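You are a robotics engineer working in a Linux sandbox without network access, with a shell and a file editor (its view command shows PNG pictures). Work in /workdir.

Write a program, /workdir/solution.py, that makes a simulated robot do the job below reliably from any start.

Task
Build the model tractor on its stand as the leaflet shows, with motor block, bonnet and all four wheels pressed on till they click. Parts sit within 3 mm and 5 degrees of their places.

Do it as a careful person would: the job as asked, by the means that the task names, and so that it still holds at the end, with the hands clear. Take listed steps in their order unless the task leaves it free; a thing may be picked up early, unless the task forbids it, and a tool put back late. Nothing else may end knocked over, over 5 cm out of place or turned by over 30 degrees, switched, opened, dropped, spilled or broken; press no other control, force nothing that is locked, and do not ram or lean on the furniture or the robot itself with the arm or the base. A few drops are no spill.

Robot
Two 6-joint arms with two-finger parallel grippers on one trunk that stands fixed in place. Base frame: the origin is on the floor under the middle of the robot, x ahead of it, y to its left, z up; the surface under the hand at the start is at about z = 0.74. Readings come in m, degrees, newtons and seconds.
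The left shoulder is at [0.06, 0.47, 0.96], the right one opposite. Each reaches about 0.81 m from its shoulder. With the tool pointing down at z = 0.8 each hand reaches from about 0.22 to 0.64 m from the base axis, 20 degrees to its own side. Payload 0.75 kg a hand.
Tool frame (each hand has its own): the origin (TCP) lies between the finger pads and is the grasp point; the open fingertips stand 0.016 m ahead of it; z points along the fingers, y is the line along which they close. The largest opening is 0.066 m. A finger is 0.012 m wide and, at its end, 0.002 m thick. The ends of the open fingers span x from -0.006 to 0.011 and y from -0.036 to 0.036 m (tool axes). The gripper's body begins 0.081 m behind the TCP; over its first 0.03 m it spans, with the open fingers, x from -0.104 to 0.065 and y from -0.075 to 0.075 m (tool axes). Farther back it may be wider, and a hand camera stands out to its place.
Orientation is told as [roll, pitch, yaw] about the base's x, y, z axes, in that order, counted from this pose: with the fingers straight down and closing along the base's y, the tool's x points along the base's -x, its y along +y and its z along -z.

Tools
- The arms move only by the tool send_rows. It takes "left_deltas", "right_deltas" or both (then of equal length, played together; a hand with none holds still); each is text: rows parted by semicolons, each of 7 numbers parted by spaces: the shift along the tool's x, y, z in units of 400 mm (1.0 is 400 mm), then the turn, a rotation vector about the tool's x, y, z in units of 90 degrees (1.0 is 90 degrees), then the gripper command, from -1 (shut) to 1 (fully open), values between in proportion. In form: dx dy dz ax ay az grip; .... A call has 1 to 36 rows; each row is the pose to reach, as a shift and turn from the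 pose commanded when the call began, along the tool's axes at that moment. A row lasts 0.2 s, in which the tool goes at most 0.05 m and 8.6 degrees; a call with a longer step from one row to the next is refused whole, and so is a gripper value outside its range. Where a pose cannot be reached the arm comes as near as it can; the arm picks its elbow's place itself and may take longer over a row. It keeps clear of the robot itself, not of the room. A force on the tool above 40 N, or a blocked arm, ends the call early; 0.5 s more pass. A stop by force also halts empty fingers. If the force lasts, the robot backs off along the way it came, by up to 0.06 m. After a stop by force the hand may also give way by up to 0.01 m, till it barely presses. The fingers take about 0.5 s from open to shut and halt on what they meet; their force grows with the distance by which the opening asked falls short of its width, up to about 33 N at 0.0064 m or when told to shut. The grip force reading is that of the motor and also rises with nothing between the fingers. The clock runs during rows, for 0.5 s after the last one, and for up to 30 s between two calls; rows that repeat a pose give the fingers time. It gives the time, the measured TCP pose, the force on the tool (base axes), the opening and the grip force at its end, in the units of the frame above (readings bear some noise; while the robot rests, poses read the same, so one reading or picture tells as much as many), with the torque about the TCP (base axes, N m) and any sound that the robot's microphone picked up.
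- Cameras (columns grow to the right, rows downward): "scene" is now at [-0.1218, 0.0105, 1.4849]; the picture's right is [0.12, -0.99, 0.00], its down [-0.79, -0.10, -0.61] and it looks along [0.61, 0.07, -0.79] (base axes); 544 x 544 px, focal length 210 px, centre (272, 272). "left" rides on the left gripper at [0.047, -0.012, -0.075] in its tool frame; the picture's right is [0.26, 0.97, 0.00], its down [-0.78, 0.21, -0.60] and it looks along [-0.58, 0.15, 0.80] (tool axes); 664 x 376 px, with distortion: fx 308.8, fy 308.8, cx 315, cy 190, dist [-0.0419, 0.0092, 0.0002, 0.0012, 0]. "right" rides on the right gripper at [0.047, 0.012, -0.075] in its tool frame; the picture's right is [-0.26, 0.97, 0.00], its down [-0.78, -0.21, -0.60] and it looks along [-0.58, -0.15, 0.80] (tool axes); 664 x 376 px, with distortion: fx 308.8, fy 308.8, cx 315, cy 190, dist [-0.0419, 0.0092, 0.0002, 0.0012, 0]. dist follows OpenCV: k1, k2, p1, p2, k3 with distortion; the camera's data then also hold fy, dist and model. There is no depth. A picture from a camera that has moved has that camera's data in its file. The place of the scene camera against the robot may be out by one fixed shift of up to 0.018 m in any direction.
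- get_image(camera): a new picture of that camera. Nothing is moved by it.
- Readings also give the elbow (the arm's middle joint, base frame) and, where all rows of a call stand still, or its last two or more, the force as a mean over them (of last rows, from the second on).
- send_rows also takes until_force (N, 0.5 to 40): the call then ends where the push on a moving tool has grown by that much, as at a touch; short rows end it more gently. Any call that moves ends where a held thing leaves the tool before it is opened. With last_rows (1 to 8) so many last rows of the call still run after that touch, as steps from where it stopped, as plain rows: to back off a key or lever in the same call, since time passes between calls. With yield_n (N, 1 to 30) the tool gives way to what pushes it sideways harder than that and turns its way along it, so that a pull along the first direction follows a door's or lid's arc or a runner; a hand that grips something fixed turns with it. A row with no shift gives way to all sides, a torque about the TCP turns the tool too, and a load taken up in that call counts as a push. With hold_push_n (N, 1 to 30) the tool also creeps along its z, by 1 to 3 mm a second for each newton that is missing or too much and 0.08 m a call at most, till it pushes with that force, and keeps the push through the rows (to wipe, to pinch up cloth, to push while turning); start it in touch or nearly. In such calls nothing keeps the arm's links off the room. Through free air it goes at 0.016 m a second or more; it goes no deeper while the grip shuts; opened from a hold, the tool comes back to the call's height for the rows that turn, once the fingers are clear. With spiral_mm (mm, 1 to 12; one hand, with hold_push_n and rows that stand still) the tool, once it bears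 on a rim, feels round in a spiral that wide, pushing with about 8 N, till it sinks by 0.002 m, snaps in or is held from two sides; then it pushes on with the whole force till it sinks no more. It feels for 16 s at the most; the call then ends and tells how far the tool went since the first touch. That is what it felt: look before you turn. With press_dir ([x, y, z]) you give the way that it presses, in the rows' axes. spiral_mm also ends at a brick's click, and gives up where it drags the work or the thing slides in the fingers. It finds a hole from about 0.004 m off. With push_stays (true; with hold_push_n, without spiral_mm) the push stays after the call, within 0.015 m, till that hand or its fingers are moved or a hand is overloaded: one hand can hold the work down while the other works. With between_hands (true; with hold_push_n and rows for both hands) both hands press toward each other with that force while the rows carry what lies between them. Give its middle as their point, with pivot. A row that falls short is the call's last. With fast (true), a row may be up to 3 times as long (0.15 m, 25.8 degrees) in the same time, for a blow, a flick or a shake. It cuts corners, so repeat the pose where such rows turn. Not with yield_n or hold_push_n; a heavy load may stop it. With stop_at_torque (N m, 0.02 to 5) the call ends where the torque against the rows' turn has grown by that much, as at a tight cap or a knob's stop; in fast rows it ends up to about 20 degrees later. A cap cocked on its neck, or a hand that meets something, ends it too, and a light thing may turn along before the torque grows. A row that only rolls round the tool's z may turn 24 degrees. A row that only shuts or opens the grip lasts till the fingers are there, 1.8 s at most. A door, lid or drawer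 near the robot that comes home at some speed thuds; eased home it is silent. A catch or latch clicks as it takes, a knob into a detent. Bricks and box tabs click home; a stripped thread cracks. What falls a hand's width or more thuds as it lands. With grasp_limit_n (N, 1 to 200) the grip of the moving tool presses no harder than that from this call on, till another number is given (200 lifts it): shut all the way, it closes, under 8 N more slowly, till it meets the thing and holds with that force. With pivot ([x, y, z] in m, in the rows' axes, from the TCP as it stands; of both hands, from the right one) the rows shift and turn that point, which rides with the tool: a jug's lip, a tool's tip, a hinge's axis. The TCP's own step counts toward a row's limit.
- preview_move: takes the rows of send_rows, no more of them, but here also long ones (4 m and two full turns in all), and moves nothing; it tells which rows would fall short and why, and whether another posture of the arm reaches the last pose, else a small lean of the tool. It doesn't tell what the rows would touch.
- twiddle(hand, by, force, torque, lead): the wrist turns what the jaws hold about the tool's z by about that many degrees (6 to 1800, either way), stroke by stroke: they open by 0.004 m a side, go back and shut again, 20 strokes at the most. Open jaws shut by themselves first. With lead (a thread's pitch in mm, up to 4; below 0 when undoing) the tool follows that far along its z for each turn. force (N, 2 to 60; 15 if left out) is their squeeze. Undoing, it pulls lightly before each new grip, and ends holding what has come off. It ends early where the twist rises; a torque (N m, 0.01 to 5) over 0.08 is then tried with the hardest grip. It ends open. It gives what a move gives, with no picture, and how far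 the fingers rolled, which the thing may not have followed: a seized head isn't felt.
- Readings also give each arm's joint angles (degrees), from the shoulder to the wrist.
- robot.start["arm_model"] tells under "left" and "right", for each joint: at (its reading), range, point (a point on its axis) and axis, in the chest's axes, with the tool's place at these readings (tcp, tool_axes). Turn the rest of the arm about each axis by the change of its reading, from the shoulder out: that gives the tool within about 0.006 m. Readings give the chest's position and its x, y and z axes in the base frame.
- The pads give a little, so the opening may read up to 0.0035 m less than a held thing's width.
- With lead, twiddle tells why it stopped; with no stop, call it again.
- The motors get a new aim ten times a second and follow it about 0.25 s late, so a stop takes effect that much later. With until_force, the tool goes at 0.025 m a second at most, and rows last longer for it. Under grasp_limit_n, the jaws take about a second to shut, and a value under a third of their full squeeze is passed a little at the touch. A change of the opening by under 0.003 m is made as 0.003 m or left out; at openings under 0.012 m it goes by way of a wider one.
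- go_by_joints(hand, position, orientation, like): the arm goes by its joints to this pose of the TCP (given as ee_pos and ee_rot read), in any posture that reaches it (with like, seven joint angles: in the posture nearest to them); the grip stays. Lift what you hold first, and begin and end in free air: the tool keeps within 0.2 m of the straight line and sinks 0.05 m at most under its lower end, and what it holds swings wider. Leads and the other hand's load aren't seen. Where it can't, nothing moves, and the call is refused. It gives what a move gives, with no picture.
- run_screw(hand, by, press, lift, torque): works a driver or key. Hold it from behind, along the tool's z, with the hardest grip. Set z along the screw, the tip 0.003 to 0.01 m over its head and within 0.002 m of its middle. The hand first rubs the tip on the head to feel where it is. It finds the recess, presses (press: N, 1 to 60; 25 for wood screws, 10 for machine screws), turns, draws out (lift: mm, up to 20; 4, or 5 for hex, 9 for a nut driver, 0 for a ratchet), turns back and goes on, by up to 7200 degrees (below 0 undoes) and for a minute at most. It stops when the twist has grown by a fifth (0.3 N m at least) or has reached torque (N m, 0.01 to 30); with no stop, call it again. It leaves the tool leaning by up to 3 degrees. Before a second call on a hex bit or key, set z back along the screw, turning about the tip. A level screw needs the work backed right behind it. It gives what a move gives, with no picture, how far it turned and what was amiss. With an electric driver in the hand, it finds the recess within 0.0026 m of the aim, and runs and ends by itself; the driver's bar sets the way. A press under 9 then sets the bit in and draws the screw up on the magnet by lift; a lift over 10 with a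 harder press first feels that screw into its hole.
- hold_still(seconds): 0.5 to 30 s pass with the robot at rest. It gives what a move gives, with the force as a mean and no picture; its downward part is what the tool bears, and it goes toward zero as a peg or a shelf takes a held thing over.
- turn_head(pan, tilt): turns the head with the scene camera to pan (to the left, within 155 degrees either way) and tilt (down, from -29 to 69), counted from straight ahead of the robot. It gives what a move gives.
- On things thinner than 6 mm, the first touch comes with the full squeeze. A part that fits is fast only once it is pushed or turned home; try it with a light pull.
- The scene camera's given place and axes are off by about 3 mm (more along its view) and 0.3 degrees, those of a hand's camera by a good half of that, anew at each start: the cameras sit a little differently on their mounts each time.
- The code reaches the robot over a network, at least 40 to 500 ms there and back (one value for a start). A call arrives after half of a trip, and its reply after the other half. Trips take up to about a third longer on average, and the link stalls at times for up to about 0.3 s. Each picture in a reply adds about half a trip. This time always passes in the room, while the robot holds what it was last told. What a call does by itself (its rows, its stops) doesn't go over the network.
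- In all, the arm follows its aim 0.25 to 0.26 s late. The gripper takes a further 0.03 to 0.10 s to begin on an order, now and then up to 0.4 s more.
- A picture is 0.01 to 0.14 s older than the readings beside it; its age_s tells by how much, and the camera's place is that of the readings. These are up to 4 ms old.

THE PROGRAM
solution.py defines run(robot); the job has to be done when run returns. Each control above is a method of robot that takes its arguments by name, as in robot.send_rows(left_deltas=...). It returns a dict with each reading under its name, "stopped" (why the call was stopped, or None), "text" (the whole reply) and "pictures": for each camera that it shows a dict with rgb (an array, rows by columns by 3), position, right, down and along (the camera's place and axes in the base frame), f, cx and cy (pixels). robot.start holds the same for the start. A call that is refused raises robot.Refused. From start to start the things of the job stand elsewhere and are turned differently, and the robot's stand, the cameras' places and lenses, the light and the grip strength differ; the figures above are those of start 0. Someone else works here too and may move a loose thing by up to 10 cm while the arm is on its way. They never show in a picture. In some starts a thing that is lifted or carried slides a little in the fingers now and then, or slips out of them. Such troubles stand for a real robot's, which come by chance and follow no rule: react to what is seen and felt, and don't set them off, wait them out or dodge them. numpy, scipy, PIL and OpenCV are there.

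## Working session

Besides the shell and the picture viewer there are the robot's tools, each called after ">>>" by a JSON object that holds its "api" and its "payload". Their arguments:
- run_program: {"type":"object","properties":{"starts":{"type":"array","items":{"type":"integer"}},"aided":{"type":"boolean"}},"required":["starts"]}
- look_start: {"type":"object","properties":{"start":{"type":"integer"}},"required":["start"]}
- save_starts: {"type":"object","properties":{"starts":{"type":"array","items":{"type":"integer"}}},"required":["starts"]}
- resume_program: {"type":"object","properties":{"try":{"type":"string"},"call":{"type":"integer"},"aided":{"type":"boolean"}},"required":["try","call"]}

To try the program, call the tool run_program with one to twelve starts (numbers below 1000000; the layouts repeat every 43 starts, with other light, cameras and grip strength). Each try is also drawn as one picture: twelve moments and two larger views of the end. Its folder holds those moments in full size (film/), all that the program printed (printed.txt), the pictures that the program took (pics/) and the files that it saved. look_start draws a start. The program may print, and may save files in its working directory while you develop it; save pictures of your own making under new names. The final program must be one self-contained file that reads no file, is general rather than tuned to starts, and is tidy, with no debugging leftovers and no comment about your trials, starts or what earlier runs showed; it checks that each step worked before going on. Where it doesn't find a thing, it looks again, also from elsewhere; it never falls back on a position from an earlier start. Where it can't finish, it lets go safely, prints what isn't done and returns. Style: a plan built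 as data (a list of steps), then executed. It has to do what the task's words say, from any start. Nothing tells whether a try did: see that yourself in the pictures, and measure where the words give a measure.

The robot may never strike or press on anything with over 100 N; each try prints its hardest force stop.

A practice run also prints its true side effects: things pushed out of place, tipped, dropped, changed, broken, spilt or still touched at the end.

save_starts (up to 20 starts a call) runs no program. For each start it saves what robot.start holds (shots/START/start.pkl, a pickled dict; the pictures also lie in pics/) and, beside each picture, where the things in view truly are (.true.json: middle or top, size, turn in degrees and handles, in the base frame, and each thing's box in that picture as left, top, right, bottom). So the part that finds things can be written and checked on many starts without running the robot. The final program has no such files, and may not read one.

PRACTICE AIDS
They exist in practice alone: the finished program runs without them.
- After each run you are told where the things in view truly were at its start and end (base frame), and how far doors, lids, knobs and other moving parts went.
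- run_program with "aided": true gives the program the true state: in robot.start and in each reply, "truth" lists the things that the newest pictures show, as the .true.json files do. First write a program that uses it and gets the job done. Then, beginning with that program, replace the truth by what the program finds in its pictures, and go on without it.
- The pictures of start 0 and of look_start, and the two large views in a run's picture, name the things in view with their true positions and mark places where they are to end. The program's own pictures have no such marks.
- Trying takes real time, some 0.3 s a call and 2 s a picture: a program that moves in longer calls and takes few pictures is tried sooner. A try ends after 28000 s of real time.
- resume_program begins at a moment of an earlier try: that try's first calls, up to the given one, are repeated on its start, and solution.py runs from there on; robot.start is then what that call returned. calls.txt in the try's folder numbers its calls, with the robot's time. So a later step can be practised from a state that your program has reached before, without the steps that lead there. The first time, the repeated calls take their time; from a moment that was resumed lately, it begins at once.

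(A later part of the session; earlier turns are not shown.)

>>> {"api": "run_program", "payload": {"starts": [2,3,4,9], "aided": true}}

```text
start 2: the program ran to its end; ended at 2967 s after 1142 calls; force stops 4, the hardest at 40 N; side effects: none; picture: runs/013_start2/film.png
truly, at the start (base frame, m): tractor chassis on its stand middle [0.468, -0.015, 0.784], turned -90.0 degrees; radiator grille middle [0.417, 0.139, 0.764], turned 150.0 degrees; dash and fuel tank middle [0.389, 0.267, 0.771], turned 162.0 degrees; steering wheel middle [0.487, -0.192, 0.757], turned 178.0 degrees; exhaust stack middle [0.634, -0.143, 0.764], turned 113.0 degrees; air cleaner middle [0.443, -0.265, 0.76], turned -90.0 degrees; brown tractor seat middle [0.524, 0.272, 0.766], turned -112.0 degrees; roll bar middle [0.353, -0.182, 0.789], turned -90.0 degrees; front ballast middle [0.391, 0.191, 0.758], turned 35.0 degrees; mudguard middle [0.343, 0.141, 0.766], turned -80.0 degrees; mudguard middle [0.312, -0.229, 0.766], turned 163.0 degrees; grey motor block middle [0.597, 0.29, 0.763], turned 62.0 degrees; teal bonnet middle [0.595, -0.251, 0.76], turned -164.0 degrees; rear tractor wheel middle [0.478, 0.322, 0.791], turned 0.0 degrees; front tractor wheel middle [0.373, 0.326, 0.773], turned -2.0 degrees; rear tractor wheel middle [0.463, -0.361, 0.791], turned 3.0 degrees
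truly, at the end (base frame, m): tractor chassis on its stand middle [0.34, -0.01, 0.784], turned -106.0 degrees; radiator grille middle [0.278, 0.008, 0.821], turned -106.0 degrees; dash and fuel tank middle [0.359, -0.016, 0.842], turned -105.0 degrees; steering wheel middle [0.369, -0.018, 0.863], turned 70.0 degrees; exhaust stack middle [0.634, -0.143, 0.764], turned 113.0 degrees; air cleaner middle [0.325, -0.001, 0.861], turned -88.0 degrees; brown tractor seat middle [0.398, -0.027, 0.837], turned -106.0 degrees; roll bar middle [0.47, -0.099, 0.744], turned -138.0 degrees; front ballast middle [0.256, 0.014, 0.805], turned 74.0 degrees; mudguard middle [0.342, -0.084, 0.755], turned 123.0 degrees; mudguard middle [0.301, -0.236, 0.754], turned 179.0 degrees; grey motor block middle [0.318, -0.004, 0.825], turned -106.0 degrees; teal bonnet middle [0.308, -0.001, 0.847], turned -107.0 degrees; rear tractor wheel middle [0.478, 0.322, 0.791], turned -1.0 degrees; front tractor wheel middle [0.311, 0.088, 0.747], turned 48.0 degrees; rear tractor wheel middle [0.379, -0.157, 0.762], turned -150.0 degrees

start 3: the program ran to its end; ended at 1388 s after 541 calls; force stops 4, the hardest at 44 N; side effects: tractor left rear wheel is still touched; tractor left rear wheel does not stay where it was left; picture: runs/013_start3/film.png
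truly, at the start (base frame, m): tractor chassis on its stand middle [0.543, 0.013, 0.784], turned 84.0 degrees; radiator grille middle [0.397, 0.112, 0.764], turned 67.0 degrees; dash and fuel tank middle [0.557, 0.236, 0.771], turned 61.0 degrees; steering wheel middle [0.532, -0.171, 0.757], turned 53.0 degrees; exhaust stack middle [0.637, -0.121, 0.764], turned -110.0 degrees; air cleaner middle [0.507, -0.23, 0.76], turned -115.0 degrees; brown tractor seat middle [0.436, 0.271, 0.766], turned -34.0 degrees; roll bar middle [0.403, -0.182, 0.789], turned -90.0 degrees; front ballast middle [0.346, 0.162, 0.758], turned -5.0 degrees; mudguard middle [0.366, 0.275, 0.766], turned -91.0 degrees; mudguard middle [0.356, -0.276, 0.766], turned 12.0 degrees; grey motor block middle [0.607, 0.313, 0.763], turned 135.0 degrees; teal bonnet middle [0.601, -0.25, 0.76], turned 73.0 degrees; rear tractor wheel middle [0.503, 0.329, 0.791], turned 6.0 degrees; front tractor wheel middle [0.398, 0.322, 0.773], turned 4.0 degrees; rear tractor wheel middle [0.513, -0.361, 0.791], turned 3.0 degrees
truly, at the end (base frame, m): tractor chassis on its stand middle [0.365, -0.022, 0.783], turned 86.0 degrees; radiator grille middle [0.428, -0.026, 0.821], turned 86.0 degrees; dash and fuel tank middle [0.344, -0.02, 0.841], turned 87.0 degrees; steering wheel middle [0.532, -0.171, 0.757], turned 53.0 degrees; exhaust stack middle [0.637, -0.121, 0.764], turned -110.0 degrees; air cleaner middle [0.507, -0.23, 0.76], turned -115.0 degrees; brown tractor seat middle [0.452, 0.29, 0.766], turned -35.0 degrees; roll bar middle [0.403, -0.182, 0.789], turned -90.0 degrees; front ballast middle [0.361, 0.183, 0.758], turned -6.0 degrees; mudguard middle [0.382, 0.295, 0.766],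 turned -92.0 degrees; mudguard middle [0.356, -0.276, 0.766], turned 12.0 degrees; grey motor block middle [0.494, 0.197, 0.763], turned 72.0 degrees; teal bonnet middle [0.518, -0.091, 0.78], turned 170.0 degrees; rear tractor wheel middle [0.294, -0.095, 0.787], turned -168.0 degrees; front tractor wheel middle [0.417, 0.341, 0.773], turned 1.0 degrees; rear tractor wheel middle [0.513, -0.361, 0.791], turned 4.0 degrees

start 4: the program ran to its end; ended at 4078 s after 1406 calls; force stops 1, the hardest at 41 N; side effects: none; picture: runs/013_start4/film.png
truly, at the start (base frame, m): tractor chassis on its stand middle [0.502, 0.037, 0.784], turned -113.0 degrees; radiator grille middle [0.524, 0.185, 0.764], turned 114.0 degrees; dash and fuel tank middle [0.464, 0.341, 0.771], turned -169.0 degrees; steering wheel middle [0.503, -0.132, 0.757], turned -90.0 degrees; exhaust stack middle [0.678, -0.178, 0.764], turned -114.0 degrees; air cleaner middle [0.55, -0.142, 0.76], turned -15.0 degrees; brown tractor seat middle [0.348, 0.274, 0.766], turned -11.0 degrees; roll bar middle [0.403, -0.132, 0.789], turned -90.0 degrees; front ballast middle [0.474, 0.176, 0.758], turned -16.0 degrees; mudguard middle [0.548, 0.265, 0.766], turned 108.0 degrees; mudguard middle [0.372, -0.239, 0.766], turned 163.0 degrees; grey motor block middle [0.602, 0.325, 0.763], turned 99.0 degrees; teal bonnet middle [0.623, -0.247, 0.76], turned -172.0 degrees; rear tractor wheel middle [0.508, 0.381, 0.791], turned -1.0 degrees; front tractor wheel middle [0.402, 0.381, 0.773], turned -1.0 degrees; rear tractor wheel middle [0.513, -0.311, 0.791], turned 5.0 degrees
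truly, at the end (base frame, m): tractor chassis on its stand middle [0.402, -0.058, 0.784], turned -78.0 degrees; radiator grille middle [0.34, -0.072, 0.821], turned -79.0 degrees; dash and fuel tank middle [0.396, -0.223, 0.771], turned -98.0 degrees; steering wheel middle [0.457, -0.139, 0.748], turned -63.0 degrees; exhaust stack middle [0.678, -0.178, 0.764], turned -114.0 degrees; air cleaner middle [0.504, -0.399, 0.76], turned 23.0 degrees; brown tractor seat middle [0.445, 0.269, 0.766], turned 90.0 degrees; roll bar middle [0.447, -0.252, 0.753], turned -159.0 degrees; front ballast middle [0.39, 0.202, 0.758], turned -90.0 degrees; mudguard middle [0.596, 0.201, 0.766], turned 130.0 degrees; mudguard middle [0.353, -0.409, 0.754], turned -127.0 degrees; grey motor block middle [0.38, -0.063, 0.825], turned -78.0 degrees; teal bonnet middle [0.642, -0.3, 0.76], turned -171.0 degrees; rear tractor wheel middle [0.507, 0.381, 0.792], turned 178.0 degrees; front tractor wheel middle [0.4, 0.354, 0.759], turned -93.0 degrees; rear tractor wheel middle [0.485, -0.258, 0.767], turned 3.0 degrees

start 9: the program ran to its end; ended at 3249 s after 1181 calls; force stops 3, the hardest at 40 N; side effects: tractor left mudguard on the floor; picture: runs/013_start9/film.png
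truly, at the start (base frame, m): tractor chassis on its stand middle [0.466, -0.004, 0.784], turned -98.0 degrees; radiator grille middle [0.437, 0.226, 0.764], turned -156.0 degrees; dash and fuel tank middle [0.448, 0.137, 0.771], turned 125.0 degrees; steering wheel middle [0.688, -0.182, 0.748], turned 162.0 degrees; exhaust stack middle [0.641, -0.197, 0.773], turned 66.0 degrees; air cleaner middle [0.518, -0.242, 0.76], turned -73.0 degrees; brown tractor seat middle [0.545, 0.136, 0.766], turned -7.0 degrees; roll bar middle [0.403, -0.182, 0.789], turned -90.0 degrees; front ballast middle [0.404, 0.279, 0.758], turned -82.0 degrees; mudguard middle [0.356, 0.241, 0.766], turned 19.0 degrees; mudguard middle [0.364, -0.287, 0.766], turned -149.0 degrees; grey motor block middle [0.677, 0.212, 0.754], turned 179.0 degrees; teal bonnet middle [0.621, -0.28, 0.76], turned -40.0 degrees; rear tractor wheel middle [0.515, 0.331, 0.791], turned 7.0 degrees; front tractor wheel middle [0.41, 0.322, 0.773], turned 5.0 degrees; rear tractor wheel middle [0.513, -0.361, 0.791], turned 4.0 degrees
truly, at the end (base frame, m): tractor chassis on its stand middle [0.335, -0.044, 0.783], turned -89.0 degrees; radiator grille middle [0.271, -0.046, 0.818], turned -89.0 degrees; dash and fuel tank middle [0.354, -0.043, 0.841], turned -88.0 degrees; steering wheel middle [0.364, -0.043, 0.862], turned 142.0 degrees; exhaust stack middle [0.727, -0.22, 0.746], turned -127.0 degrees; air cleaner middle [0.317, -0.039, 0.859], turned 151.0 degrees; brown tractor seat middle [0.494, 0.177, 0.766], turned -151.0 degrees; roll bar middle [0.369, -0.247, 0.753], turned -46.0 degrees; front ballast middle [0.248, -0.046, 0.802], turned -88.0 degrees; mudguard middle [0.395, -0.076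, 0.837], turned -89.0 degrees; grey motor block middle [0.311, -0.045, 0.823], turned -89.0 degrees; teal bonnet middle [0.302, -0.045, 0.845], turned -89.0 degrees; rear tractor wheel middle [0.515, 0.331, 0.792], turned 8.0 degrees; front tractor wheel middle [0.411, 0.295, 0.759], turned -97.0 degrees; rear tractor wheel middle [0.352, -0.187, 0.763], turned 92.0 degrees; front tractor wheel middle [0.278, -0.089, 0.786], turned 1.0 degrees
```

```bash
cd /workdir; for s in 2 3 4 9; do echo "--- $s"; grep -E 'TROUBLE|FAILED|END|real|Trace|Error|CLICK' runs/013_start$s/dev.txt | grep -v 'f\.\(watch\|slide\|press\|witness\)' | cut -c1-130 | sed 's/  */ /g; s/TROUBLE fit the//'; done
```

```text
--- 2
 487 #183  motor block: the motor block could not be brought into a usable grip
 588 #218 f.push 15 [ 0.5 0.1 -0.2] r[ 1. -0.5 0.3] F [ 2. -3. 16.] CLICK
 867 #318 f.push 15 [ 0.2 -0.1 0.3] r[-0.2 1.6 -0.3] F [-0. -2. 17.] CLICK
 970 #354  left rear wheel: there is no free way for the hand
1080 #400  left rear wheel: the chassis is not where it was
1138 #424  left rear wheel: there is no way to take the rear wheel
1148 #426 FAILED fit the left rear wheel
1181 #435  right rear wheel: there is no way to take the rear wheel
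1224 #446  right rear wheel: there is no way to take the rear wheel
1266 #457  right rear wheel: there is no way to take the rear wheel
1275 #459 FAILED fit the right rear wheel
1383 #493 f.push 15 [ 0.7 -0.2 0.5] r[-0.8 -0.2 -0.6] F [-11. -32. 8.] CLICK
1527 #533  right front wheel: the hand was held up on its way
1559 #546  right front wheel: the hand was held up on its way
1682 #602  right front wheel: the front wheel is not to be seen
1690 #605 FAILED fit the right front wheel
1998 #711  left mudguard: the fingers did not close on the mudguard as they should
2159 #768  left mudguard: the mudguard does not sit on its place
2238 #815  left mudguard: the mudguard is not to be seen
2246 #818 FAILED fit the left mudguard
2315 #859  right mudguard: the mudguard is not to be seen
2383 #899  right mudguard: the mudguard is not to be seen
2456 #943  right mudguard: the mudguard is not to be seen
2462 #946 FAILED fit the right mudguard
2487 #958  roll bar: there is no place to look from
2633 #1009  roll bar: the roll bar slipped out of the fingers
2714 #1054  roll bar: the roll bar is not to be seen
2726 #1057 FAILED fit the roll bar
2913 #1125  exhaust: the hand was held up on its way
2928 #1129  exhaust: the hand was held up on its way
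2953 #1137  exhaust: the hand was held up on its way
2961 #1140 FAILED fit the exhaust
2967 #1141 END ['fit the left rear wheel', 'fit the right rear wheel', 'fit the right front wheel', 'fit the left mudguard', 'fit 
2967 #1141 real 4144.45 cpu 602.23
--- 3
 404 #159  motor block: the motor block does not go on
 461 #174  motor block: the motor block is no longer where it was
 517 #189  motor block: the motor block is no longer where it was
 526 #192 FAILED fit the motor block
 819 #317  bonnet: the bonnet does not go on
 991 #380  bonnet: the bonnet does not go on
1031 #393  bonnet: the bonnet is no longer where it was
1037 #396 FAILED fit the bonnet
1155 #447  left rear wheel: the chassis is not where it was
1215 #477  left rear wheel: the hand was held up on its way
1294 #512  left rear wheel: the hand was held up on its way
1300 #515 FAILED fit the left rear wheel
1372 #539  right rear wheel: the hand was held up on its way
1373 #540  right rear wheel: there is no free way for the hand
1373 #540  right rear wheel: there is no free way for the hand
1373 #540 FAILED fit the right rear wheel
1388 #541  left front wheel: there is no free way for the hand
1388 #541  left front wheel: there is no free way for the hand
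1388 #541  left front wheel: there is no free way for the hand
1388 #541 FAILED fit the left front wheel
1388 #541  right front wheel: there is no free way for the hand
1388 #541  right front wheel: there is no free way for the hand
1388 #541  right front wheel: there is no free way for the hand
1388 #541 FAILED fit the right front wheel
1388 #541  ballast: there is no free way for the hand
1388 #541  ballast: there is no free way for the hand
1388 #541  ballast: there is no free way for the hand
1388 #541 FAILED fit the ballast
1388 #541  seat: there is no free way for the hand
1388 #541  seat: there is no free way for the hand
1388 #541  seat: there is no free way for the hand
1388 #541 FAILED fit the seat
1388 #541  left mudguard: there is no free way for the hand
1388 #541  left mudguard: there is no free way for the hand
1388 #541  left mudguard: there is no free way for the hand
1388 #541 FAILED fit the left mudguard
1388 #541  right mudguard: there is no free way for the hand
1388 #541  right mudguard: there is no free way for the hand
1388 #541  right mudguard: there is no free way for the hand
1388 #541 FAILED fit the right mudguard
1388 #541  roll bar: there is no free way for the hand
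1388 #541  roll bar: there is no free way for the hand
1388 #541  roll bar: there is no free way for the hand
1388 #541 FAILED fit the roll bar
1388 #541  steering wheel: there is no free way for the hand
1388 #541  steering wheel: there is no free way for the hand
1388 #541  steering wheel: there is no free way for the hand
1388 #541 FAILED fit the steering wheel
1388 #541  air cleaner: there is no free way for the hand
1388 #541  air cleaner: there is no free way for the hand
1388 #541  air cleaner: there is no free way for the hand
1388 #541 FAILED fit the air cleaner
1388 #541  exhaust: there is no free way for the hand
1388 #541  exhaust: there is no free way for the hand
1388 #541  exhaust: there is no free way for the hand
1388 #541 FAILED fit the exhaust
1388 #541 END ['fit the motor block', 'fit the bonnet', 'fit the left rear wheel', 'fit the right rear wheel', 'fit the left front
1388 #541 real 2198.78 cpu 372.22
--- 4
 437 #168 f.push 15 [0.6 0.4 0.2] r[-1.4 -0.4 0.1] F [ 0. -0. 19.] CLICK
 612 #228  dash: the fingers did not get round the dash
 739 #272  bonnet: there is no way to take the bonnet
 786 #285  bonnet: there is no way to take the bonnet
 833 #297  bonnet: there is no way to take the bonnet
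 846 #300 FAILED fit the bonnet
 960 #334  left rear wheel: there is no free way for the hand
1074 #378  left rear wheel: the hand was held up on its way
1141 #398  left rear wheel: the rear wheel is no longer where it was
1159 #405 FAILED fit the left rear wheel
1197 #416  right rear wheel: there is no way to take the rear wheel
1255 #433  right rear wheel: there is no way to take the rear wheel
1309 #450  right rear wheel: there is no way to take the rear wheel
1333 #457 FAILED fit the right rear wheel
1452 #499  left front wheel: the chassis is not where it was
1556 #532  left front wheel: the chassis is not where it was
1657 #565  left front wheel: the chassis is not where it was
1674 #572 FAILED fit the left front wheel
1768 #602  right front wheel: the chassis is not where it was
1884 #638  right front wheel: the chassis is not where it was
1997 #674  right front wheel: the chassis is not where it was
2014 #681 FAILED fit the right front wheel
2097 #707  ballast: the chassis is not where it was
2194 #740  ballast: the chassis is not where it was
2286 #773  ballast: the chassis is not where it was
2303 #780 FAILED fit the ballast
2394 #810  seat: the chassis is not where it was
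2501 #847  seat: the chassis is not where it was
2604 #884  seat: the chassis is not where it was
2621 #891 FAILED fit the seat
2734 #933  left mudguard: the chassis is not where it was
2853 #972  left mudguard: the chassis is not where it was
2965 #1009  left mudguard: the chassis is not where it was
2985 #1016 FAILED fit the left mudguard
3072 #1045  right mudguard: the chassis is not where it was
3168 #1079  right mudguard: the chassis is not where it was
3224 #1099  right mudguard: the fingers did not get round the mudguard
3243 #1105 FAILED fit the right mudguard
3300 #1127  roll bar: there is no way to take the roll bar
3357 #1144  roll bar: there is no way to take the roll bar
3413 #1161  roll bar: there is no way to take the roll bar
3437 #1168 FAILED fit the roll bar
3445 #1170  steering wheel: the hand was held up on its way
3478 #1182  steering wheel: the hand was held up on its way
3617 #1235  steering wheel: the chassis is not where it was
3638 #1242 FAILED fit the steering wheel
3742 #1285  air cleaner: the chassis is not where it was
3843 #1323  air cleaner: the chassis is not where it was
3945 #1361  air cleaner: the chassis is not where it was
3964 #1368 FAILED fit the air cleaner
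3988 #1375  exhaust: the hand was held up on its way
4022 #1387  exhaust: the hand was held up on its way
4052 #1397  exhaust: the hand was held up on its way
4072 #1405 FAILED fit the exhaust
4078 #1406 END ['fit the bonnet', 'fit the left rear wheel', 'fit the right rear wheel', 'fit the left front wheel', 'fit the righ
4078 #1406 real 5460.61 cpu 937.56
--- 9
 334 #131 f.push 15 [ 0.5 0.7 -0.3] r[ 0.5 -0.5 -0. ] F [ 5. -8. 19.] CLICK
 670 #251  bonnet: the bonnet does not go on
 765 #285 f.push 12 [ 1.3 -0.1 0.7] r[-0.3 0.5 0.3] F [-0. -1. 18.] CLICK
 861 #322  left rear wheel: there is no free way for the hand
 921 #346  left rear wheel: the hand was held up on its way
1006 #380  left rear wheel: the chassis is not where it was
1011 #383 FAILED fit the left rear wheel
1063 #404  right rear wheel: there is no way to take the rear wheel
1103 #415  right rear wheel: there is no way to take the rear wheel
1142 #426  right rear wheel: there is no way to take the rear wheel
1150 #428 FAILED fit the right rear wheel
1242 #462 f.push 15 [-0.1 1. 0.2] r[ 0.5 -0.3 0.1] F [ -5. -22. 8.] CLICK
1394 #508  right front wheel: the hand was held up on its way
1543 #547  right front wheel: the hand was held up on its way
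1722 #615  right front wheel: the chassis is not where it was
1731 #618 FAILED fit the right front wheel
2080 #735  seat: the seat does not go on
2270 #796  seat: the seat does not go on
2433 #850  seat: the chassis is not where it was
2441 #853 FAILED fit the seat
2623 #931  right mudguard: the mudguard is not to be seen
2710 #973  right mudguard: the mudguard is not to be seen
2792 #1015  right mudguard: the mudguard is not to be seen
2799 #1018 FAILED fit the right mudguard
2851 #1039  roll bar: there is no way to take the roll bar
2892 #1050  roll bar: there is no way to take the roll bar
2933 #1061  roll bar: there is no way to take the roll bar
2944 #1063 FAILED fit the roll bar
3154 #1144  exhaust: the exhaust slipped out of the fingers
3198 #1163  exhaust: the hand was held up on its way
3224 #1171  exhaust: the hand was held up on its way
3242 #1178 FAILED fit the exhaust
3249 #1179 END ['fit the left rear wheel', 'fit the right rear wheel', 'fit the right front wheel', 'fit the seat', 'fit the right
3249 #1179 real 4775.89 cpu 734.31
```

```bash
cd /workdir && cat > dev/lg.sh <<'E'
#!/bin/bash
# lg.sh RUN a b [grep -v pattern]: log lines for calls a..b
awk -v a=$2 -v b=$3 '{n=substr($2,2)+0; if ($2 ~ /^#/ && n>=a && n<=b) print}' /workdir/runs/$1/dev.txt | grep -vE "${4:- saw |creep|grip|CHECKP}" | sed -E 's/^ *[0-9]+ //; s/  +/ /g; s/\[ /[/g; s/ \]/]/g; s/([0-9])\.([] ])/\1\2/g; s/ cpu[0-9.]+//' | cut -c1-${5:-210}
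E
chmod +x dev/lg.sh; dev/lg.sh 013_start2 60 460
```

```text
#62 < pick chassis@[471 -17 784] tilt0 yaw179
#78 < refind_chassis
#78 ===== 2 fit the motor block
#83 ways 2832/0.31 2819/0.31 904/0.24 542/0.12
#88 < inspect True motor block@[602 287 764] tilt90 yaw-169 TRUE[-5 3 -1] tilt90 yaw-28
#88 < pick Hold(160 left w30 tcp[597 282 772] z[0.24 0.04 -0.97] x[1 0.2 0.2] inpart z[-0.3 -1 -0] y[-0 0 -1] p[6 10 15])
#95 < pick motor block@[602 287 764] tilt90 yaw-170
#97 < stop Hold(160 left w30 tcp[508 167 770] z[0.22 0.09 -0.97] x[0.9 0.3 0.2] inpart z[-0.2 -1 0] y[-0 -0 -1] p[8 10 15])
#104 < put motor block@[514 174 765] tilt90 yaw-160
#109 ways 3231/0.34 3226/0.34 1397/0.30 707/0.12
#114 < inspect True motor block@[515 175 763] tilt91 yaw-160 TRUE[-4 1 -0] tilt90 yaw22
#114 < pick Hold(158 left w30 tcp[513 170 773] z[0.01 -0.01 -1] x[0.9 0.3 0] inpart z[-0 -1 -0] y[-0 -0 -1] p[3 11 15])
#121 < pick motor block@[515 174 763] tilt91 yaw-160
#123 < stop Hold(159 left w30 tcp[513 169 774] z[-0 -0 -1] x[0.9 0.3 -0] inpart z[0 -1 -0] y[0 0 -1] p[3 13 15])
#130 < put motor block@[513 173 764] tilt90 yaw-160
#135 ways 3219/0.34 3189/0.33 1362/0.29 747/0.13
#140 < inspect True motor block@[513 174 763] tilt90 yaw-160 TRUE[-4 2 -0] tilt90 yaw22
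#140 < pick Hold(158 left w30 tcp[512 169 773] z[0.01 -0.01 -1] x[0.9 0.3 0] inpart z[-0 -1 0] y[-0 0 -1] p[3 11 15])
#147 < pick motor block@[513 174 763] tilt90 yaw-160
#149 < stop Hold(159 left w30 tcp[513 169 772] z[-0 0 -1] x[0.9 0.3 -0] inpart z[0 -1 0] y[0 -0 -1] p[3 11 15])
#156 < put motor block@[516 171 764] tilt90 yaw-160
#161 ways 3382/0.35 3357/0.34 1423/0.29 806/0.13
#166 < inspect True motor block@[516 172 763] tilt90 yaw-160 TRUE[-5 2 -0] tilt90 yaw22
#166 < pick Hold(111 left w58 tcp[514 176 775] z[0.25 -0.67 -0.7] x[-0.2 0.7 -0.7] inpart z[-0 -0.7 -0.7] y[-1 -0 -0] p[0 14 23])
#173 < pick motor block@[517 172 763] tilt90 yaw-160
#175 < stop Hold(72 left w58 tcp[464 408 764] z[0.46 -0.54 -0.71] x[0.5 -0.5 0.7] inpart z[0 -0.7 -0.7] y[-1 -0 -0] p[-0 14 24])
#183 < put motor block@[473 399 758] tilt1 yaw40
#186 < refind_chassis
#191 ways 2946/0.33 2937/0.33 1805/0.29 1341/0.19
#195 < inspect True motor block@[474 398 759] tilt1 yaw40 TRUE[-7 1 -0] tilt0 yaw41
#195 < pick Hold(15 left w27 tcp[479 400 776] z[-0.01 0.01 -1] x[-0.8 -0.6 0] inpart z[-0 0 -1] y[0 1 -0] p[5 -0 36])
#201 < pick motor block@[473 399 759] tilt0 yaw40
#203 FITTING motor block left z [-0 -0.02 -1] x [1 -0 -0]
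#206 f.watch True [-2 -4 20.3] r[-0.7 0.8 -0.1] F [0 1 1] 
#210 f.push 3 2.0 [0.3 -0.3 5.1] r[0 -0.2 0] F [-8 13 -2] 
#211 f.push 3 3.5 [0.4 -0.2 3.3] r[0 -0.3 0.1] F [-4 8 -2] 
#211 f.engage True [0.4 -0.2 3.3] r[0 -0.3 0.1] F [-4 8 -2] 
#213 f.push 4 1.0 [-0.1 0.1 1.1] r[0.6 -0.2 0] F [1 -3 7] 
#215 f.watch True [0.1 -0 1.5] r[0.5 -0.7 0] F [-1 1 3] 
#215 f.slide_on True [0.1 -0 1.5] r[0.5 -0.7 0] F [-1 1 3] 
#216 f.push 9 [0.1 -0.2 1.4] r[0.6 -0.7 0.1] F [-3 5 10] 
#217 f.push 12 [0 -0 1.2] r[0.8 -0.6 0.2] F [-2 4 14] 
#218 >> heard: snap
#218 f.push 15 [0.5 0.1 -0.2] r[1 -0.5 0.3] F [2 -3 16] CLICK
#219 f.press_home True [0.7 0.3 -0.3] r[1.2 -0.5 0.3] F [3 -4 5] CLICK
#221 ===== 3 fit the grille
#226 ways 1100/0.26 1098/0.26 785/0.22 725/0.22
#231 < inspect True grille@[423 138 763] tilt0 yaw59 TRUE[-6 1 1] tilt0 yaw60
#231 < pick Hold(17 left w16 tcp[425 135 789] z[0 0 -1] x[-0.9 0.5 -0] inpart z[0 0 -1] y[1 -0 -0] p[-0 -3 40])
#237 < pick grille@[423 138 763] tilt0 yaw60
#239 FITTING grille left z [0.02 -0.01 -1] x [-0 -1 0]
#241 f.watch True [-4.7 -0.4 24.8] r[0.1 0.5 -0.4] F [2 -2 3] 
#245 f.push 3 2.0 [0.8 0.1 5] r[0.3 -0.2 0.2] F [3 -6 0] 
#246 f.push 3 3.5 [1.1 0 2.4] r[0.2 -0.2 0.2] F [-0 1 1] 
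#246 f.engage True [1.1 0 2.4] r[0.2 -0.2 0.2] F [-0 1 1] 
#248 f.push 4 1.0 [0.5 0.6 -0.5] r[0.4 -0.2 0.3] F [2 -6 6] 
#250 f.watch True [-0.5 -0.1 -0.5] r[-0.4 2.1 -0] F [-1 2 4] 
#250 f.slide_on True [-0.5 -0.1 -0.5] r[-0.4 2.1 -0] F [-1 2 4] 
#253 < sits True grille@[287 -20 820] tilt1 yaw178 TRUE[-2 1 1] tilt0 yaw179
#253 ===== 4 fit the dash
#258 ways 2277/0.26 2275/0.26 1380/0.17 1358/0.22
#263 < inspect True dash@[395 265 771] tilt0 yaw71 TRUE[-6 2 0] tilt0 yaw72
#263 < pick Hold(8 left w30 tcp[398 272 778] z[-0.08 -0.25 -0.97] x[-0.3 -0.9 0.3] inpart z[-0.3 -0 -1] y[0 1 0] p[6 0 29])
#269 < pick dash@[397 264 770] tilt1 yaw71
#271 FITTING dash left z [0.25 -0.01 -0.97] x [1 -0 0.2]
#274 f.watch True [-1.5 -0.8 19.1] r[0.3 -4.2 0.6] F [-6 12 -1] 
#278 f.push 3 2.0 [1.5 -0.7 7.9] r[-0.3 -0.1 0.2] F [-5 7 1] 
#279 f.push 3 3.5 [3.5 0.7 5.4] r[-0.1 -0.3 -0.2] F [3 -8 2] 
#280 f.push 3 5.0 [3.3 -0.7 2.1] r[-0.5 -0.5 -0] F [-4 9 0] 
#280 f.engage True [3.3 -0.7 2.1] r[-0.5 -0.5 -0] F [-4 9 0] 
#282 f.push 4 1.0 [3.1 -0.1 0.5] r[-0.6 -0.5 0.4] F [-4 10 4] 
#284 f.watch True [2.6 0.9 1.5] r[-0.2 -0.4 0.3] F [0 -1 2] 
#284 f.slide_on True [2.6 0.9 1.5] r[-0.2 -0.4 0.3] F [0 -1 2] 
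#287 < sits True dash@[373 -22 842] tilt1 yaw178 TRUE[-3 3 -0] tilt0 yaw179
#287 ===== 5 fit the bonnet
#292 ways 7169/0.35 7168/0.35 6368/0.28 4414/0.29
#296 < inspect True bonnet@[595 -255 760] tilt1 yaw105 TRUE[-0 4 -0] tilt0 yaw106
#296 < pick Hold(13 right w33 tcp[598 -263 773] z[-0.01 -0 -1] x[-0.3 1 -0] inpart z[0 -0 -1] y[-0 -1 -0] p[-8 -0 23])
#302 < pick bonnet@[594 -256 760] tilt1 yaw105
#304 FITTING bonnet right z [0.01 0.01 -1] x [-1 0 -0]
#306 f.watch True [0.5 1.7 21.1] r[0.2 0.7 0.1] F [0 2 1] 
#310 f.push 3 2.0 [-0.3 -2 8.6] r[-0.2 0.1 -0.2] F [-5 -9 1] 
#311 f.push 3 3.5 [1.4 -0.3 3.8] r[0 -0 -0] F [4 7 -1] 
#311 f.engage True [1.4 -0.3 3.8] r[0 -0 -0] F [4 7 -1] 
#313 f.push 4 1.0 [0.9 -0.8 1.4] r[-0.1 -0 -0.2] F [-0 1 11] 
#315 f.watch True [0 -0.5 1.6] r[-0.3 1.4 -0.1] F [-0 0 6] 
#315 f.slide_on True [0 -0.5 1.6] r[-0.3 1.4 -0.1] F [-0 0 6] 
#316 f.push 9 [-0 -0.5 1.4] r[-0.3 1.5 -0.3] F [1 1 15] 
#317 f.push 12 [-0 -0.5 1.3] r[-0.3 1.5 -0.3] F [1 1 15] 
#318 >> heard: snap
#318 f.push 15 [0.2 -0.1 0.3] r[-0.2 1.6 -0.3] F [-0 -2 17] CLICK
#319 f.press_home True [0.2 -0.3 0.3] r[-0.1 1.5 -0.3] F [-3 -4 4] CLICK
#321 ===== 6 fit the left rear wheel
#326 ways 12502/0.51 12367/0.50 9862/0.50
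#331 < inspect True rear wheel@[463 -364 790] tilt90 yaw180 TRUE[-0 3 1] tilt90 yaw-87
#331 < pick Hold(0 right w21 tcp[438 -363 809] z[0.02 -0.01 -1] x[-1 0 -0] inpart z[-0.3 1 0] y[0 -0 -1] p[29 -12 10])
#337 < pick rear wheel@[463 -365 791] tilt90 yaw-180
#339 FITTING rear wheel right z [-0 0.01 -1] x [-1 0 0]
#341 f.watch True [1.2 0 33.1] r[0.1 -0.6 -0.3] F [-0 -0 1] 
#344 f.witness True [2.6 1.4 33.2] r[0.3 -0.8 -0.2] F [0 0 1] 
#347 f.engage True [-0.2 -0 11.7] r[-0.2 0.2 0.2] F [-7 -8 -1] 
#349 f.push 4 1.0 [-0.3 -0 1.8] r[1.2 0.5 -0.4] F [-6 -12 2] 
#351 f.watch True [0.1 -0.5 1.5] r[-0.1 1.3 0] F [-7 -8 0] 
#351 f.slide_on True [0.1 -0.5 1.5] r[-0.1 1.3 0] F [-7 -8 0] 
#351 brace (array([-61., -52., 8]), array([-0 , -0.5 , -0.87]))
#354 >> stopped in row 7 (right hand): the force on the tool passed its limit at 40 N (the readings are from after the stop); the commanded pose is now the measured one
#354 TROUBLE fit the left rear wheel: there is no free way for the hand
#356 >> stopped in row 6 (right hand): the force on the tool passed its limit at 40 N (the readings are from after the stop); the commanded pose is now the measured one
#362 < inspect False rear wheel@[369 -129 935] tilt91 yaw-94 TRUE[18 12 -129] tilt90 yaw77
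#370 < spot True rear wheel@[397 -114 796] tilt87 yaw164
#374 ways 4065/0.35 4048/0.35 3478/0.34
#379 < inspect True rear wheel@[389 -119 806] tilt90 yaw-12 TRUE[-2 2 0] tilt90 yaw79
#379 < pick Hold(0 right w21 tcp[378 -117 842] z[-0.01 0.01 -1] x[-1 0.2 0] inpart z[-0.9 0.5 0] y[0 0 -1] p[37 -8 10])
#385 < pick rear wheel@[388 -120 807] tilt90 yaw-12
#387 FITTING rear wheel right z [0.03 -0 -1] x [-1 0 -0]
#389 NOT SEEN right chassis
#389 f.watch False [-5.1 8.5 34.8] r[-1.9 -1 -0.1] F [-16 -15 21] 
#392 NOT SEEN left chassis
#392 f.witness False [-5 8.7 34.2] r[-1.8 -1.1 -0.1] F [-13 -11 22] 
#400 < put rear wheel@[387 -120 806] tilt90 yaw-13
#400 TROUBLE fit the left rear wheel: the chassis is not where it was
#403 < refind_chassis
#407 < inspect False rear wheel@[387 -119 806] tilt91 yaw-13 TRUE[-8 -38 -44] tilt168 yaw120
#415 < spot True rear wheel@[382 -160 762] tilt168 yaw-169
#419 ways 6401/0.38 6347/0.38 5754/0.41
#424 < inspect True rear wheel@[379 -161 759] tilt169 yaw-170 TRUE[-0 4 3] tilt168 yaw120
#424 < pick NOHOLD
#424 TROUBLE fit the left rear wheel: there is no way to take the rear wheel
#426 < refind_chassis
#426 FAILED fit the left rear wheel
#426 ===== 7 fit the right rear wheel
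#430 ways 6626/0.36 6540/0.36 5851/0.38
#435 < inspect True rear wheel@[379 -160 759] tilt168 yaw20 TRUE[0 3 3] tilt168 yaw120
#435 < pick NOHOLD
#435 TROUBLE fit the right rear wheel: there is no way to take the rear wheel
#437 < refind_chassis
#441 ways 6575/0.36 6517/0.36 5803/0.38
#446 < inspect True rear wheel@[379 -160 759] tilt169 yaw-160 TRUE[-0 3 3] tilt168 yaw120
#446 < pick NOHOLD
#446 TROUBLE fit the right rear wheel: there is no way to take the rear wheel
#448 < refind_chassis
#452 ways 6542/0.36 6511/0.36 5888/0.38
#457 < inspect True rear wheel@[379 -161 759] tilt169 yaw20 TRUE[-0 4 3] tilt168 yaw120
#457 < pick NOHOLD
#457 TROUBLE fit the right rear wheel: there is no way to take the rear wheel
#459 < refind_chassis
#459 FAILED fit the right rear wheel
#459 ===== 8 fit the left front wheel
```

```bash
cd /workdir && dev/lg.sh 013_start2 460 1141 ' saw |creep|grip|CHECKP|ways|refind|< pick [a-z]|NOT SEEN (left|right) chassis|f.slide_on' 170 | awk '!(/TROUBLE|FAILED/ && seen[$2$3$4$5$6$7$8$9]++)' | cut -c1-175
```

```text
#468 < inspect True front wheel@[358 -367 773] tilt90 yaw0 TRUE[15 693 0] tilt90 yaw-93
#468 < pick Hold(5 right w48 tcp[358 -370 789] z[0.02 -0 -1] x[-0 1 -0] inpart z[-1 -0 0] y[-0 -1 0] p[16 0 9])
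#474 < pick front wheel@[358 -367 773] tilt90 yaw0
#476 FITTING front wheel right z [0 0 -1] x [0.1 1 0]
#478 f.watch True [5.1 -9.3 28] r[-0.4 -0.5 -0.5] F [1 0 3] 
#481 f.engage True [0.2 0.2 5.8] r[-0.1 0.1 -0] F [-3 -6 2] 
#483 f.push 4 1.0 [0.3 -0 2.1] r[-0.7 -0.2 -0.4] F [-7 -14 4] 
#485 NOT SEEN right front wheel
#485 f.watch True [0.6 -0.5 1.8] r[-0.9 -0.3 -0.4] F [-5 -9 5] 
#485 brace (array([58., -52., 8]), array([-0 , -0.5 , -0.87]))
#491 f.push 9 [1 -0.4 1.6] r[-0.9 -0.3 -0.5] F [-8 -21 4] 
#492 f.push 12 [1.1 -0.2 1.5] r[-0.9 -0.3 -0.5] F [-8 -26 6] 
#493 >> heard: snap
#493 f.push 15 [0.7 -0.2 0.5] r[-0.8 -0.2 -0.6] F [-11 -32 8] CLICK
#495 f.press_home True [0.4 -0.3 0.8] r[-1 -0.4 -0.8] F [-3 -8 1] CLICK
#501 ===== 9 fit the right front wheel
#512 < inspect True front wheel@[380 325 772] tilt91 yaw-5 TRUE[-7 1 1] tilt90 yaw-93
#512 < pick Hold(5 left w48 tcp[380 328 789] z[0.02 -0.02 -1] x[-0.1 -1 0] inpart z[-1 -0 0] y[-0 -1 0] p[16 0 9])
#518 < pick front wheel@[379 325 772] tilt91 yaw-5
#520 FITTING front wheel left z [-0 -0.01 -1] x [-0.1 -1 0]
#522 f.watch True [5.5 -1.1 26.3] r[0.9 0.5 -0.6] F [2 -2 2] 
#525 f.engage True [-0.2 0.9 4.5] r[0.3 -0 -0.1] F [-5 11 -0] 
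#527 f.push 4 1.0 [-0.2 1.6 2.2] r[0.8 0 0.3] F [-2 13 6] 
#529 f.watch True [0.4 1.4 1.7] r[2.2 -0.1 0.5] F [-6 14 6] 
#529 brace (array([92., 52., 8]), array([0 , 0.71, -0.71]))
#531 >> right hand out of reach, approached as far as the arm can: row 25 (row 25: the arm would meet the robot's body; short by 0.021 m and 1.0 degrees)
#533 >> stopped in row 7 (left hand): the force on the tool passed its limit at 40 N (the readings are from after the stop); the commanded pose is now the measured one
#533 TROUBLE fit the right front wheel: the hand was held up on its way
#535 >> stopped in row 5 (left hand): the force on the tool passed its limit at 40 N (the readings are from after the stop); the commanded pose is now the measured one
#541 NOT SEEN left front wheel
#546 < put front wheel@[380 325 770] tilt91 yaw-5
#556 < inspect False front wheel@[380 325 770] tilt91 yaw-5 TRUE[-69 -237 -23] tilt180 yaw-42
#564 < spot True front wheel@[317 255 754] tilt107 yaw82
#568 < inspect False front wheel@[317 255 754] tilt107 yaw82 TRUE[-6 -167 -7] tilt180 yaw-42
#598 < survey
#602 < inspect False front wheel@[315 88 746] tilt179 yaw-173 TRUE[-4 0 1] tilt180 yaw-42
#602 TROUBLE fit the right front wheel: the front wheel is not to be seen
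#605 FAILED fit the right front wheel
#605 ===== 10 fit the ballast
#615 < inspect True ballast@[451 172 758] tilt0 yaw-46 TRUE[-5 1 0] tilt0 yaw-45
#615 < pick Hold(6 left w34 tcp[450 173 772] z[-0 -0 -1] x[-0.7 0.7 -0] inpart z[0 -0 -1] y[0 -1 -0] p[1 0 22])
#621 < pick ballast@[451 172 758] tilt1 yaw-46
#623 FITTING ballast left z [-0.02 0.01 -1] x [-1 0.3 0]
#625 f.watch True [-2.2 4 14.1] r[0.7 1.1 -0.5] F [0 -2 3] 
#629 f.push 3 2.0 [0.6 0 2.9] r[0 -0.1 -0.2] F [-1 4 -0] 
#629 f.engage True [0.6 0 2.9] r[0 -0.1 -0.2] F [-1 4 -0] 
#631 f.push 4 1.0 [0.2 -0.7 -1.3] r[-0.4 -0.2 -0.4] F [0 -1 4] 
#633 f.watch False [-0 -1.2 -1.7] r[-0.5 0.2 -0.4] F [2 -4 5] 
#636 < sits True ballast@[260 14 804] tilt0 yaw-17 TRUE[-3 -0 1] tilt0 yaw-16
#636 ===== 11 fit the seat
#646 < inspect True seat@[531 271 766] tilt3 yaw158 TRUE[-7 1 -0] tilt0 yaw158
#646 < pick Hold(68 left w30 tcp[533 270 782] z[0.05 -0.02 -1] x[-0.9 0.4 -0.1] inpart z[0 -0 -1] y[0 -1 -0] p[-5 0 32])
#652 < pick seat@[531 270 766] tilt3 yaw158
#654 < stop Hold(63 left w30 tcp[473 399 772] z[0.02 0.01 -1] x[-0.9 -0.3 -0] inpart z[-0 0 -1] y[0 -1 -0] p[-3 0 32])
#661 < put seat@[470 398 755] tilt0 yaw-161
#671 < inspect True seat@[471 398 757] tilt2 yaw-161 TRUE[-8 1 -0] tilt0 yaw-160
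#671 < pick Hold(9 left w30 tcp[465 396 766] z[0.28 0.07 -0.96] x[0.9 0.3 0.3] inpart z[-0.3 0 -1] y[-0 1 -0] p[4 0 26])
#678 < pick seat@[471 396 757] tilt3 yaw-161
#680 FITTING seat left z [0.25 -0.09 -0.96] x [0.9 -0.3 0.3]
#682 f.watch True [4 -3.2 9.9] r[-1 -1.1 -0.1] F [-8 13 -1] 
#686 f.push 3 2.0 [0.4 -1.2 1.8] r[0.1 -0.2 0.4] F [7 -10 1] 
#686 f.engage True [0.4 -1.2 1.8] r[0.1 -0.2 0.4] F [7 -10 1] 
#688 f.push 4 1.0 [0.4 -0.9 -1.5] r[0.4 -0.1 0.6] F [-2 2 5] 
#690 f.watch True [0.1 0.3 -1.5] r[0.6 0.2 1] F [2 -5 5] 
#693 < sits True seat@[401 -28 836] tilt1 yaw164 TRUE[-3 0 1] tilt0 yaw165
#693 ===== 12 fit the left mudguard
#703 < inspect True mudguard@[301 -237 754] tilt76 yaw86 TRUE[-1 1 0] tilt77 yaw87
#703 < pick Hold(140 right w28 tcp[312 -238 775] z[0.27 -0.03 -0.96] x[-1 0.1 -0.3] inpart z[-0 0.9 -0.5] y[1 -0 0] p[0 -13 13])
#711 TROUBLE fit the left mudguard: the fingers did not close on the mudguard as they should
#725 < inspect True mudguard@[347 141 767] tilt1 yaw-170 TRUE[-4 0 -1] tilt0 yaw-170
#725 < pick Hold(47 left w18 tcp[345 134 793] z[0.49 0.06 -0.87] x[-0.9 -0.2 -0.5] inpart z[-0.5 -0 -0.9] y[-0 -1 -0] p[3 16 43])
#731 < pick mudguard@[347 141 767] tilt1 yaw-171
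#733 FITTING mudguard left z [0.47 -0.15 -0.87] x [-0.8 0.2 -0.5]
#735 f.watch True [0.9 -0.9 9.7] r[-1.3 -0.7 -0.1] F [2 -3 2] 
#739 f.push 3 2.0 [-0.2 -3.4 7.9] r[-0.3 -0.2 0.4] F [-2 5 -2] 
#740 f.push 3 3.5 [0.3 -1.4 8.7] r[0.1 -0.3 0.6] F [-6 11 -1] 
#741 f.push 3 5.0 [-1.1 -0.2 8.9] r[0.3 0 0.3] F [1 -2 0] 
#741 f.engage False [-1.1 -0.2 8.9] r[0.3 0 0.3] F [1 -2 0] 
#743 f.watch True [-3.2 1.4 23.3] r[0.7 0.3 0.3] F [4 -7 -4] 
#745 f.witness True [-3.8 2.6 25.7] r[1 0.5 0.2] F [4 -9 -3] 
#749 f.push 3 2.0 [3.5 0.2 8.3] r[-0.2 -0.5 0] F [-2 2 0] 
#750 f.push 3 3.5 [1.4 -1.1 7.4] r[0.1 -0.2 0.2] F [3 -5 1] 
#751 f.push 3 5.0 [7.8 9.8 4.3] r[0.4 -0.4 -0.3] F [-2 1 1] 
#751 f.engage True [7.8 9.8 4.3] r[0.4 -0.4 -0.3] F [-2 1 1] 
#753 f.push 4 1.0 [6.4 10.1 0.6] r[0.5 0.2 -0.9] F [-4 9 3] 
#755 f.watch True [6.7 10.2 0.4] r[0.8 0.5 -1.1] F [-1 2 1] 
#758 NOT SEEN left mudguard
#761 NOT SEEN right mudguard
#765 NOT SEEN left mudguard
#768 NOT SEEN right mudguard
#768 < sits False mudguard@[390 -62 838] tilt0 yaw163 TRUE[-49 -19 -79] tilt106 yaw86
#768 TROUBLE fit the left mudguard: the mudguard does not sit on its place
#774 < inspect False mudguard@[390 -62 838] tilt0 yaw163 TRUE[-49 -19 -79] tilt106 yaw86
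#782 < spot True mudguard@[342 -82 762] tilt106 yaw-147
#786 < inspect False mudguard@[342 -82 762] tilt106 yaw-147 TRUE[-1 1 -3] tilt106 yaw86
#815 < survey
#815 TROUBLE fit the left mudguard: the mudguard is not to be seen
#818 FAILED fit the left mudguard
#818 ===== 13 fit the right mudguard
#826 < spot True mudguard@[343 -81 759] tilt108 yaw-147
#830 < inspect False mudguard@[343 -81 759] tilt108 yaw-147 TRUE[-2 -0 -0] tilt106 yaw86
#859 < survey
#859 TROUBLE fit the right mudguard: the mudguard is not to be seen
#870 < spot False mudguard@[343 -81 759] tilt108 yaw-147
#899 < survey
#910 < spot True mudguard@[343 -81 760] tilt107 yaw-147
#914 < inspect False mudguard@[343 -81 760] tilt107 yaw-147 TRUE[-2 -0 -1] tilt106 yaw86
#943 < survey
#946 FAILED fit the right mudguard
#946 ===== 14 fit the roll bar
#950 < inspect False roll bar@[358 -186 784] tilt1 yaw-1 TRUE[-69 -26 -26] tilt92 yaw-146
#958 < spot True roll bar@[292 -211 757] tilt90 yaw-57
#958 TROUBLE fit the roll bar: there is no place to look from
#969 < inspect True roll bar@[290 -211 757] tilt93 yaw-45 TRUE[-1 -1 1] tilt92 yaw-146
#969 < pick Hold(150 right w38 tcp[318 -187 774] z[0.2 -0.2 -0.96] x[-0.8 -0.5 -0.1] inpart z[1 -0 0] y[0 -1 0] p[-16 0 3])
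#975 < pick roll bar@[291 -211 756] tilt93 yaw-44
#977 < stop Hold(138 right w38 tcp[563 -336 771] z[0.05 -0.03 -1] x[-0.9 0.3 -0.1] inpart z[1 0 -0] y[0 -1 0] p[-17 -0 4])
#984 < put roll bar@[530 -324 752] tilt92 yaw-22
#994 < inspect True roll bar@[530 -324 754] tilt93 yaw-20 TRUE[-1 2 -1] tilt92 yaw161
#994 < pick Hold(103 right w49 tcp[500 -313 769] z[0.7 -0.25 -0.66] x[-0.6 0.2 -0.7] inpart z[0.7 -0 -0.7] y[0 -1 0] p[-17 -0 71])
#1000 < pick roll bar@[531 -322 754] tilt94 yaw-21
#1002 FITTING roll bar right z [0.66 -0.19 -0.73] x [0.7 -0.2 0.7]
#1004 f.watch True [-0.4 -3.9 10.6] r[-0.3 1.1 -4.5] F [-3 -8 0] 
#1008 f.push 3 2.0 [-1.7 0.4 6.7] r[0.2 0.1 -0.1] F [1 2 2] 
#1009 >> stopped in row 20 (right hand): the held thing left the tool; the commanded pose is now the measured one
#1009 TROUBLE fit the roll bar: the roll bar slipped out of the fingers
#1021 < spot False roll bar@[427 -40 865] tilt1 yaw-17
#1050 < survey
#1054 < inspect False roll bar@[524 7 792] tilt27 yaw119 TRUE[-54 -106 -48] tilt92 yaw132
#1057 FAILED fit the roll bar
#1057 ===== 15 fit the steering wheel
#1066 < inspect True steering wheel@[486 -200 757] tilt0 yaw-162 TRUE[-2 2 -0] tilt0 yaw89
#1066 < pick Hold(5 right w33 tcp[486 -200 776] z[-0.14 0.21 -0.97] x[0.5 -0.8 -0.3] inpart z[-0.3 0 -1] y[-0 -1 0] p[0 -0 27])
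#1072 < pick steering wheel@[485 -200 757] tilt0 yaw-163
#1074 FITTING steering wheel right z [-0.14 0.15 -0.98] x [-1 -0.2 0.1]
#1076 f.watch True [-3.4 -1.4 13.3] r[1 0.7 -0.4] F [-8 -10 -1] 
#1079 f.engage True [0.2 -0.4 4.3] r[-0.2 -0.1 -0] F [-4 -6 0] 
#1081 f.push 4 1.0 [0.7 0.2 -0.8] r[-0.4 0.2 -0] F [0 -2 6] 
#1083 f.watch True [0.8 -0.3 -0.9] r[-0.2 0.1 -0.2] F [-2 -3 5] 
#1086 < sits True steering wheel@[371 -19 863] tilt26 yaw87 TRUE[-2 1 0] tilt26 yaw-20
#1086 ===== 16 fit the air cleaner
#1096 < inspect True air cleaner@[443 -273 760] tilt0 yaw2 TRUE[-1 1 0] tilt0 yaw-179
#1096 < pick Hold(0 right w16 tcp[440 -273 777] z[-0 0 -1] x[1 0 -0] inpart z[-0 0 -1] y[-0 -1 0] p[-3 0 28])
#1102 < pick air cleaner@[443 -273 760] tilt0 yaw1
#1104 FITTING air cleaner right z [-0.01 0 -1] x [1 -0 -0]
#1106 f.watch True [-3.7 1.8 10.7] r[-1.2 0.8 0.1] F [1 2 3] 
#1110 f.push 3 2.0 [-0.6 -1.1 6.3] r[-0.3 0.2 0.4] F [-2 -5 3] 
#1111 f.push 3 3.5 [-0.6 -1.7 5.8] r[-0.5 0.1 0.1] F [-3 -7 0] 
#1112 f.push 3 5.0 [-0.5 0.4 4.6] r[-0 -0 0.4] F [-2 -0 2] 
#1112 f.engage True [-0.5 0.4 4.6] r[-0 -0 0.4] F [-2 -0 2] 
#1114 f.push 4 1.0 [-1.2 -0.1 -1.8] r[-0 -0.2 0.7] F [3 5 4] 
#1116 f.watch True [-1.1 0.6 -2.3] r[0 0.9 0.7] F [1 1 2] 
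#1119 < sits True air cleaner@[327 -1 859] tilt2 yaw-2 TRUE[-2 0 2] tilt0 yaw-178
#1119 ===== 17 fit the exhaust
#1125 TROUBLE fit the exhaust: the hand was held up on its way
#1140 FAILED fit the exhaust
#1140 ===== 18 check the whole tractor
#1141 END ['fit the left rear wheel', 'fit the right rear wheel', 'fit the right front wheel', 'fit the left mudguard', 'fit the right mudguard', 'fit the roll bar', 'fit
#1141 real 4144.45 cpu 602.23
```

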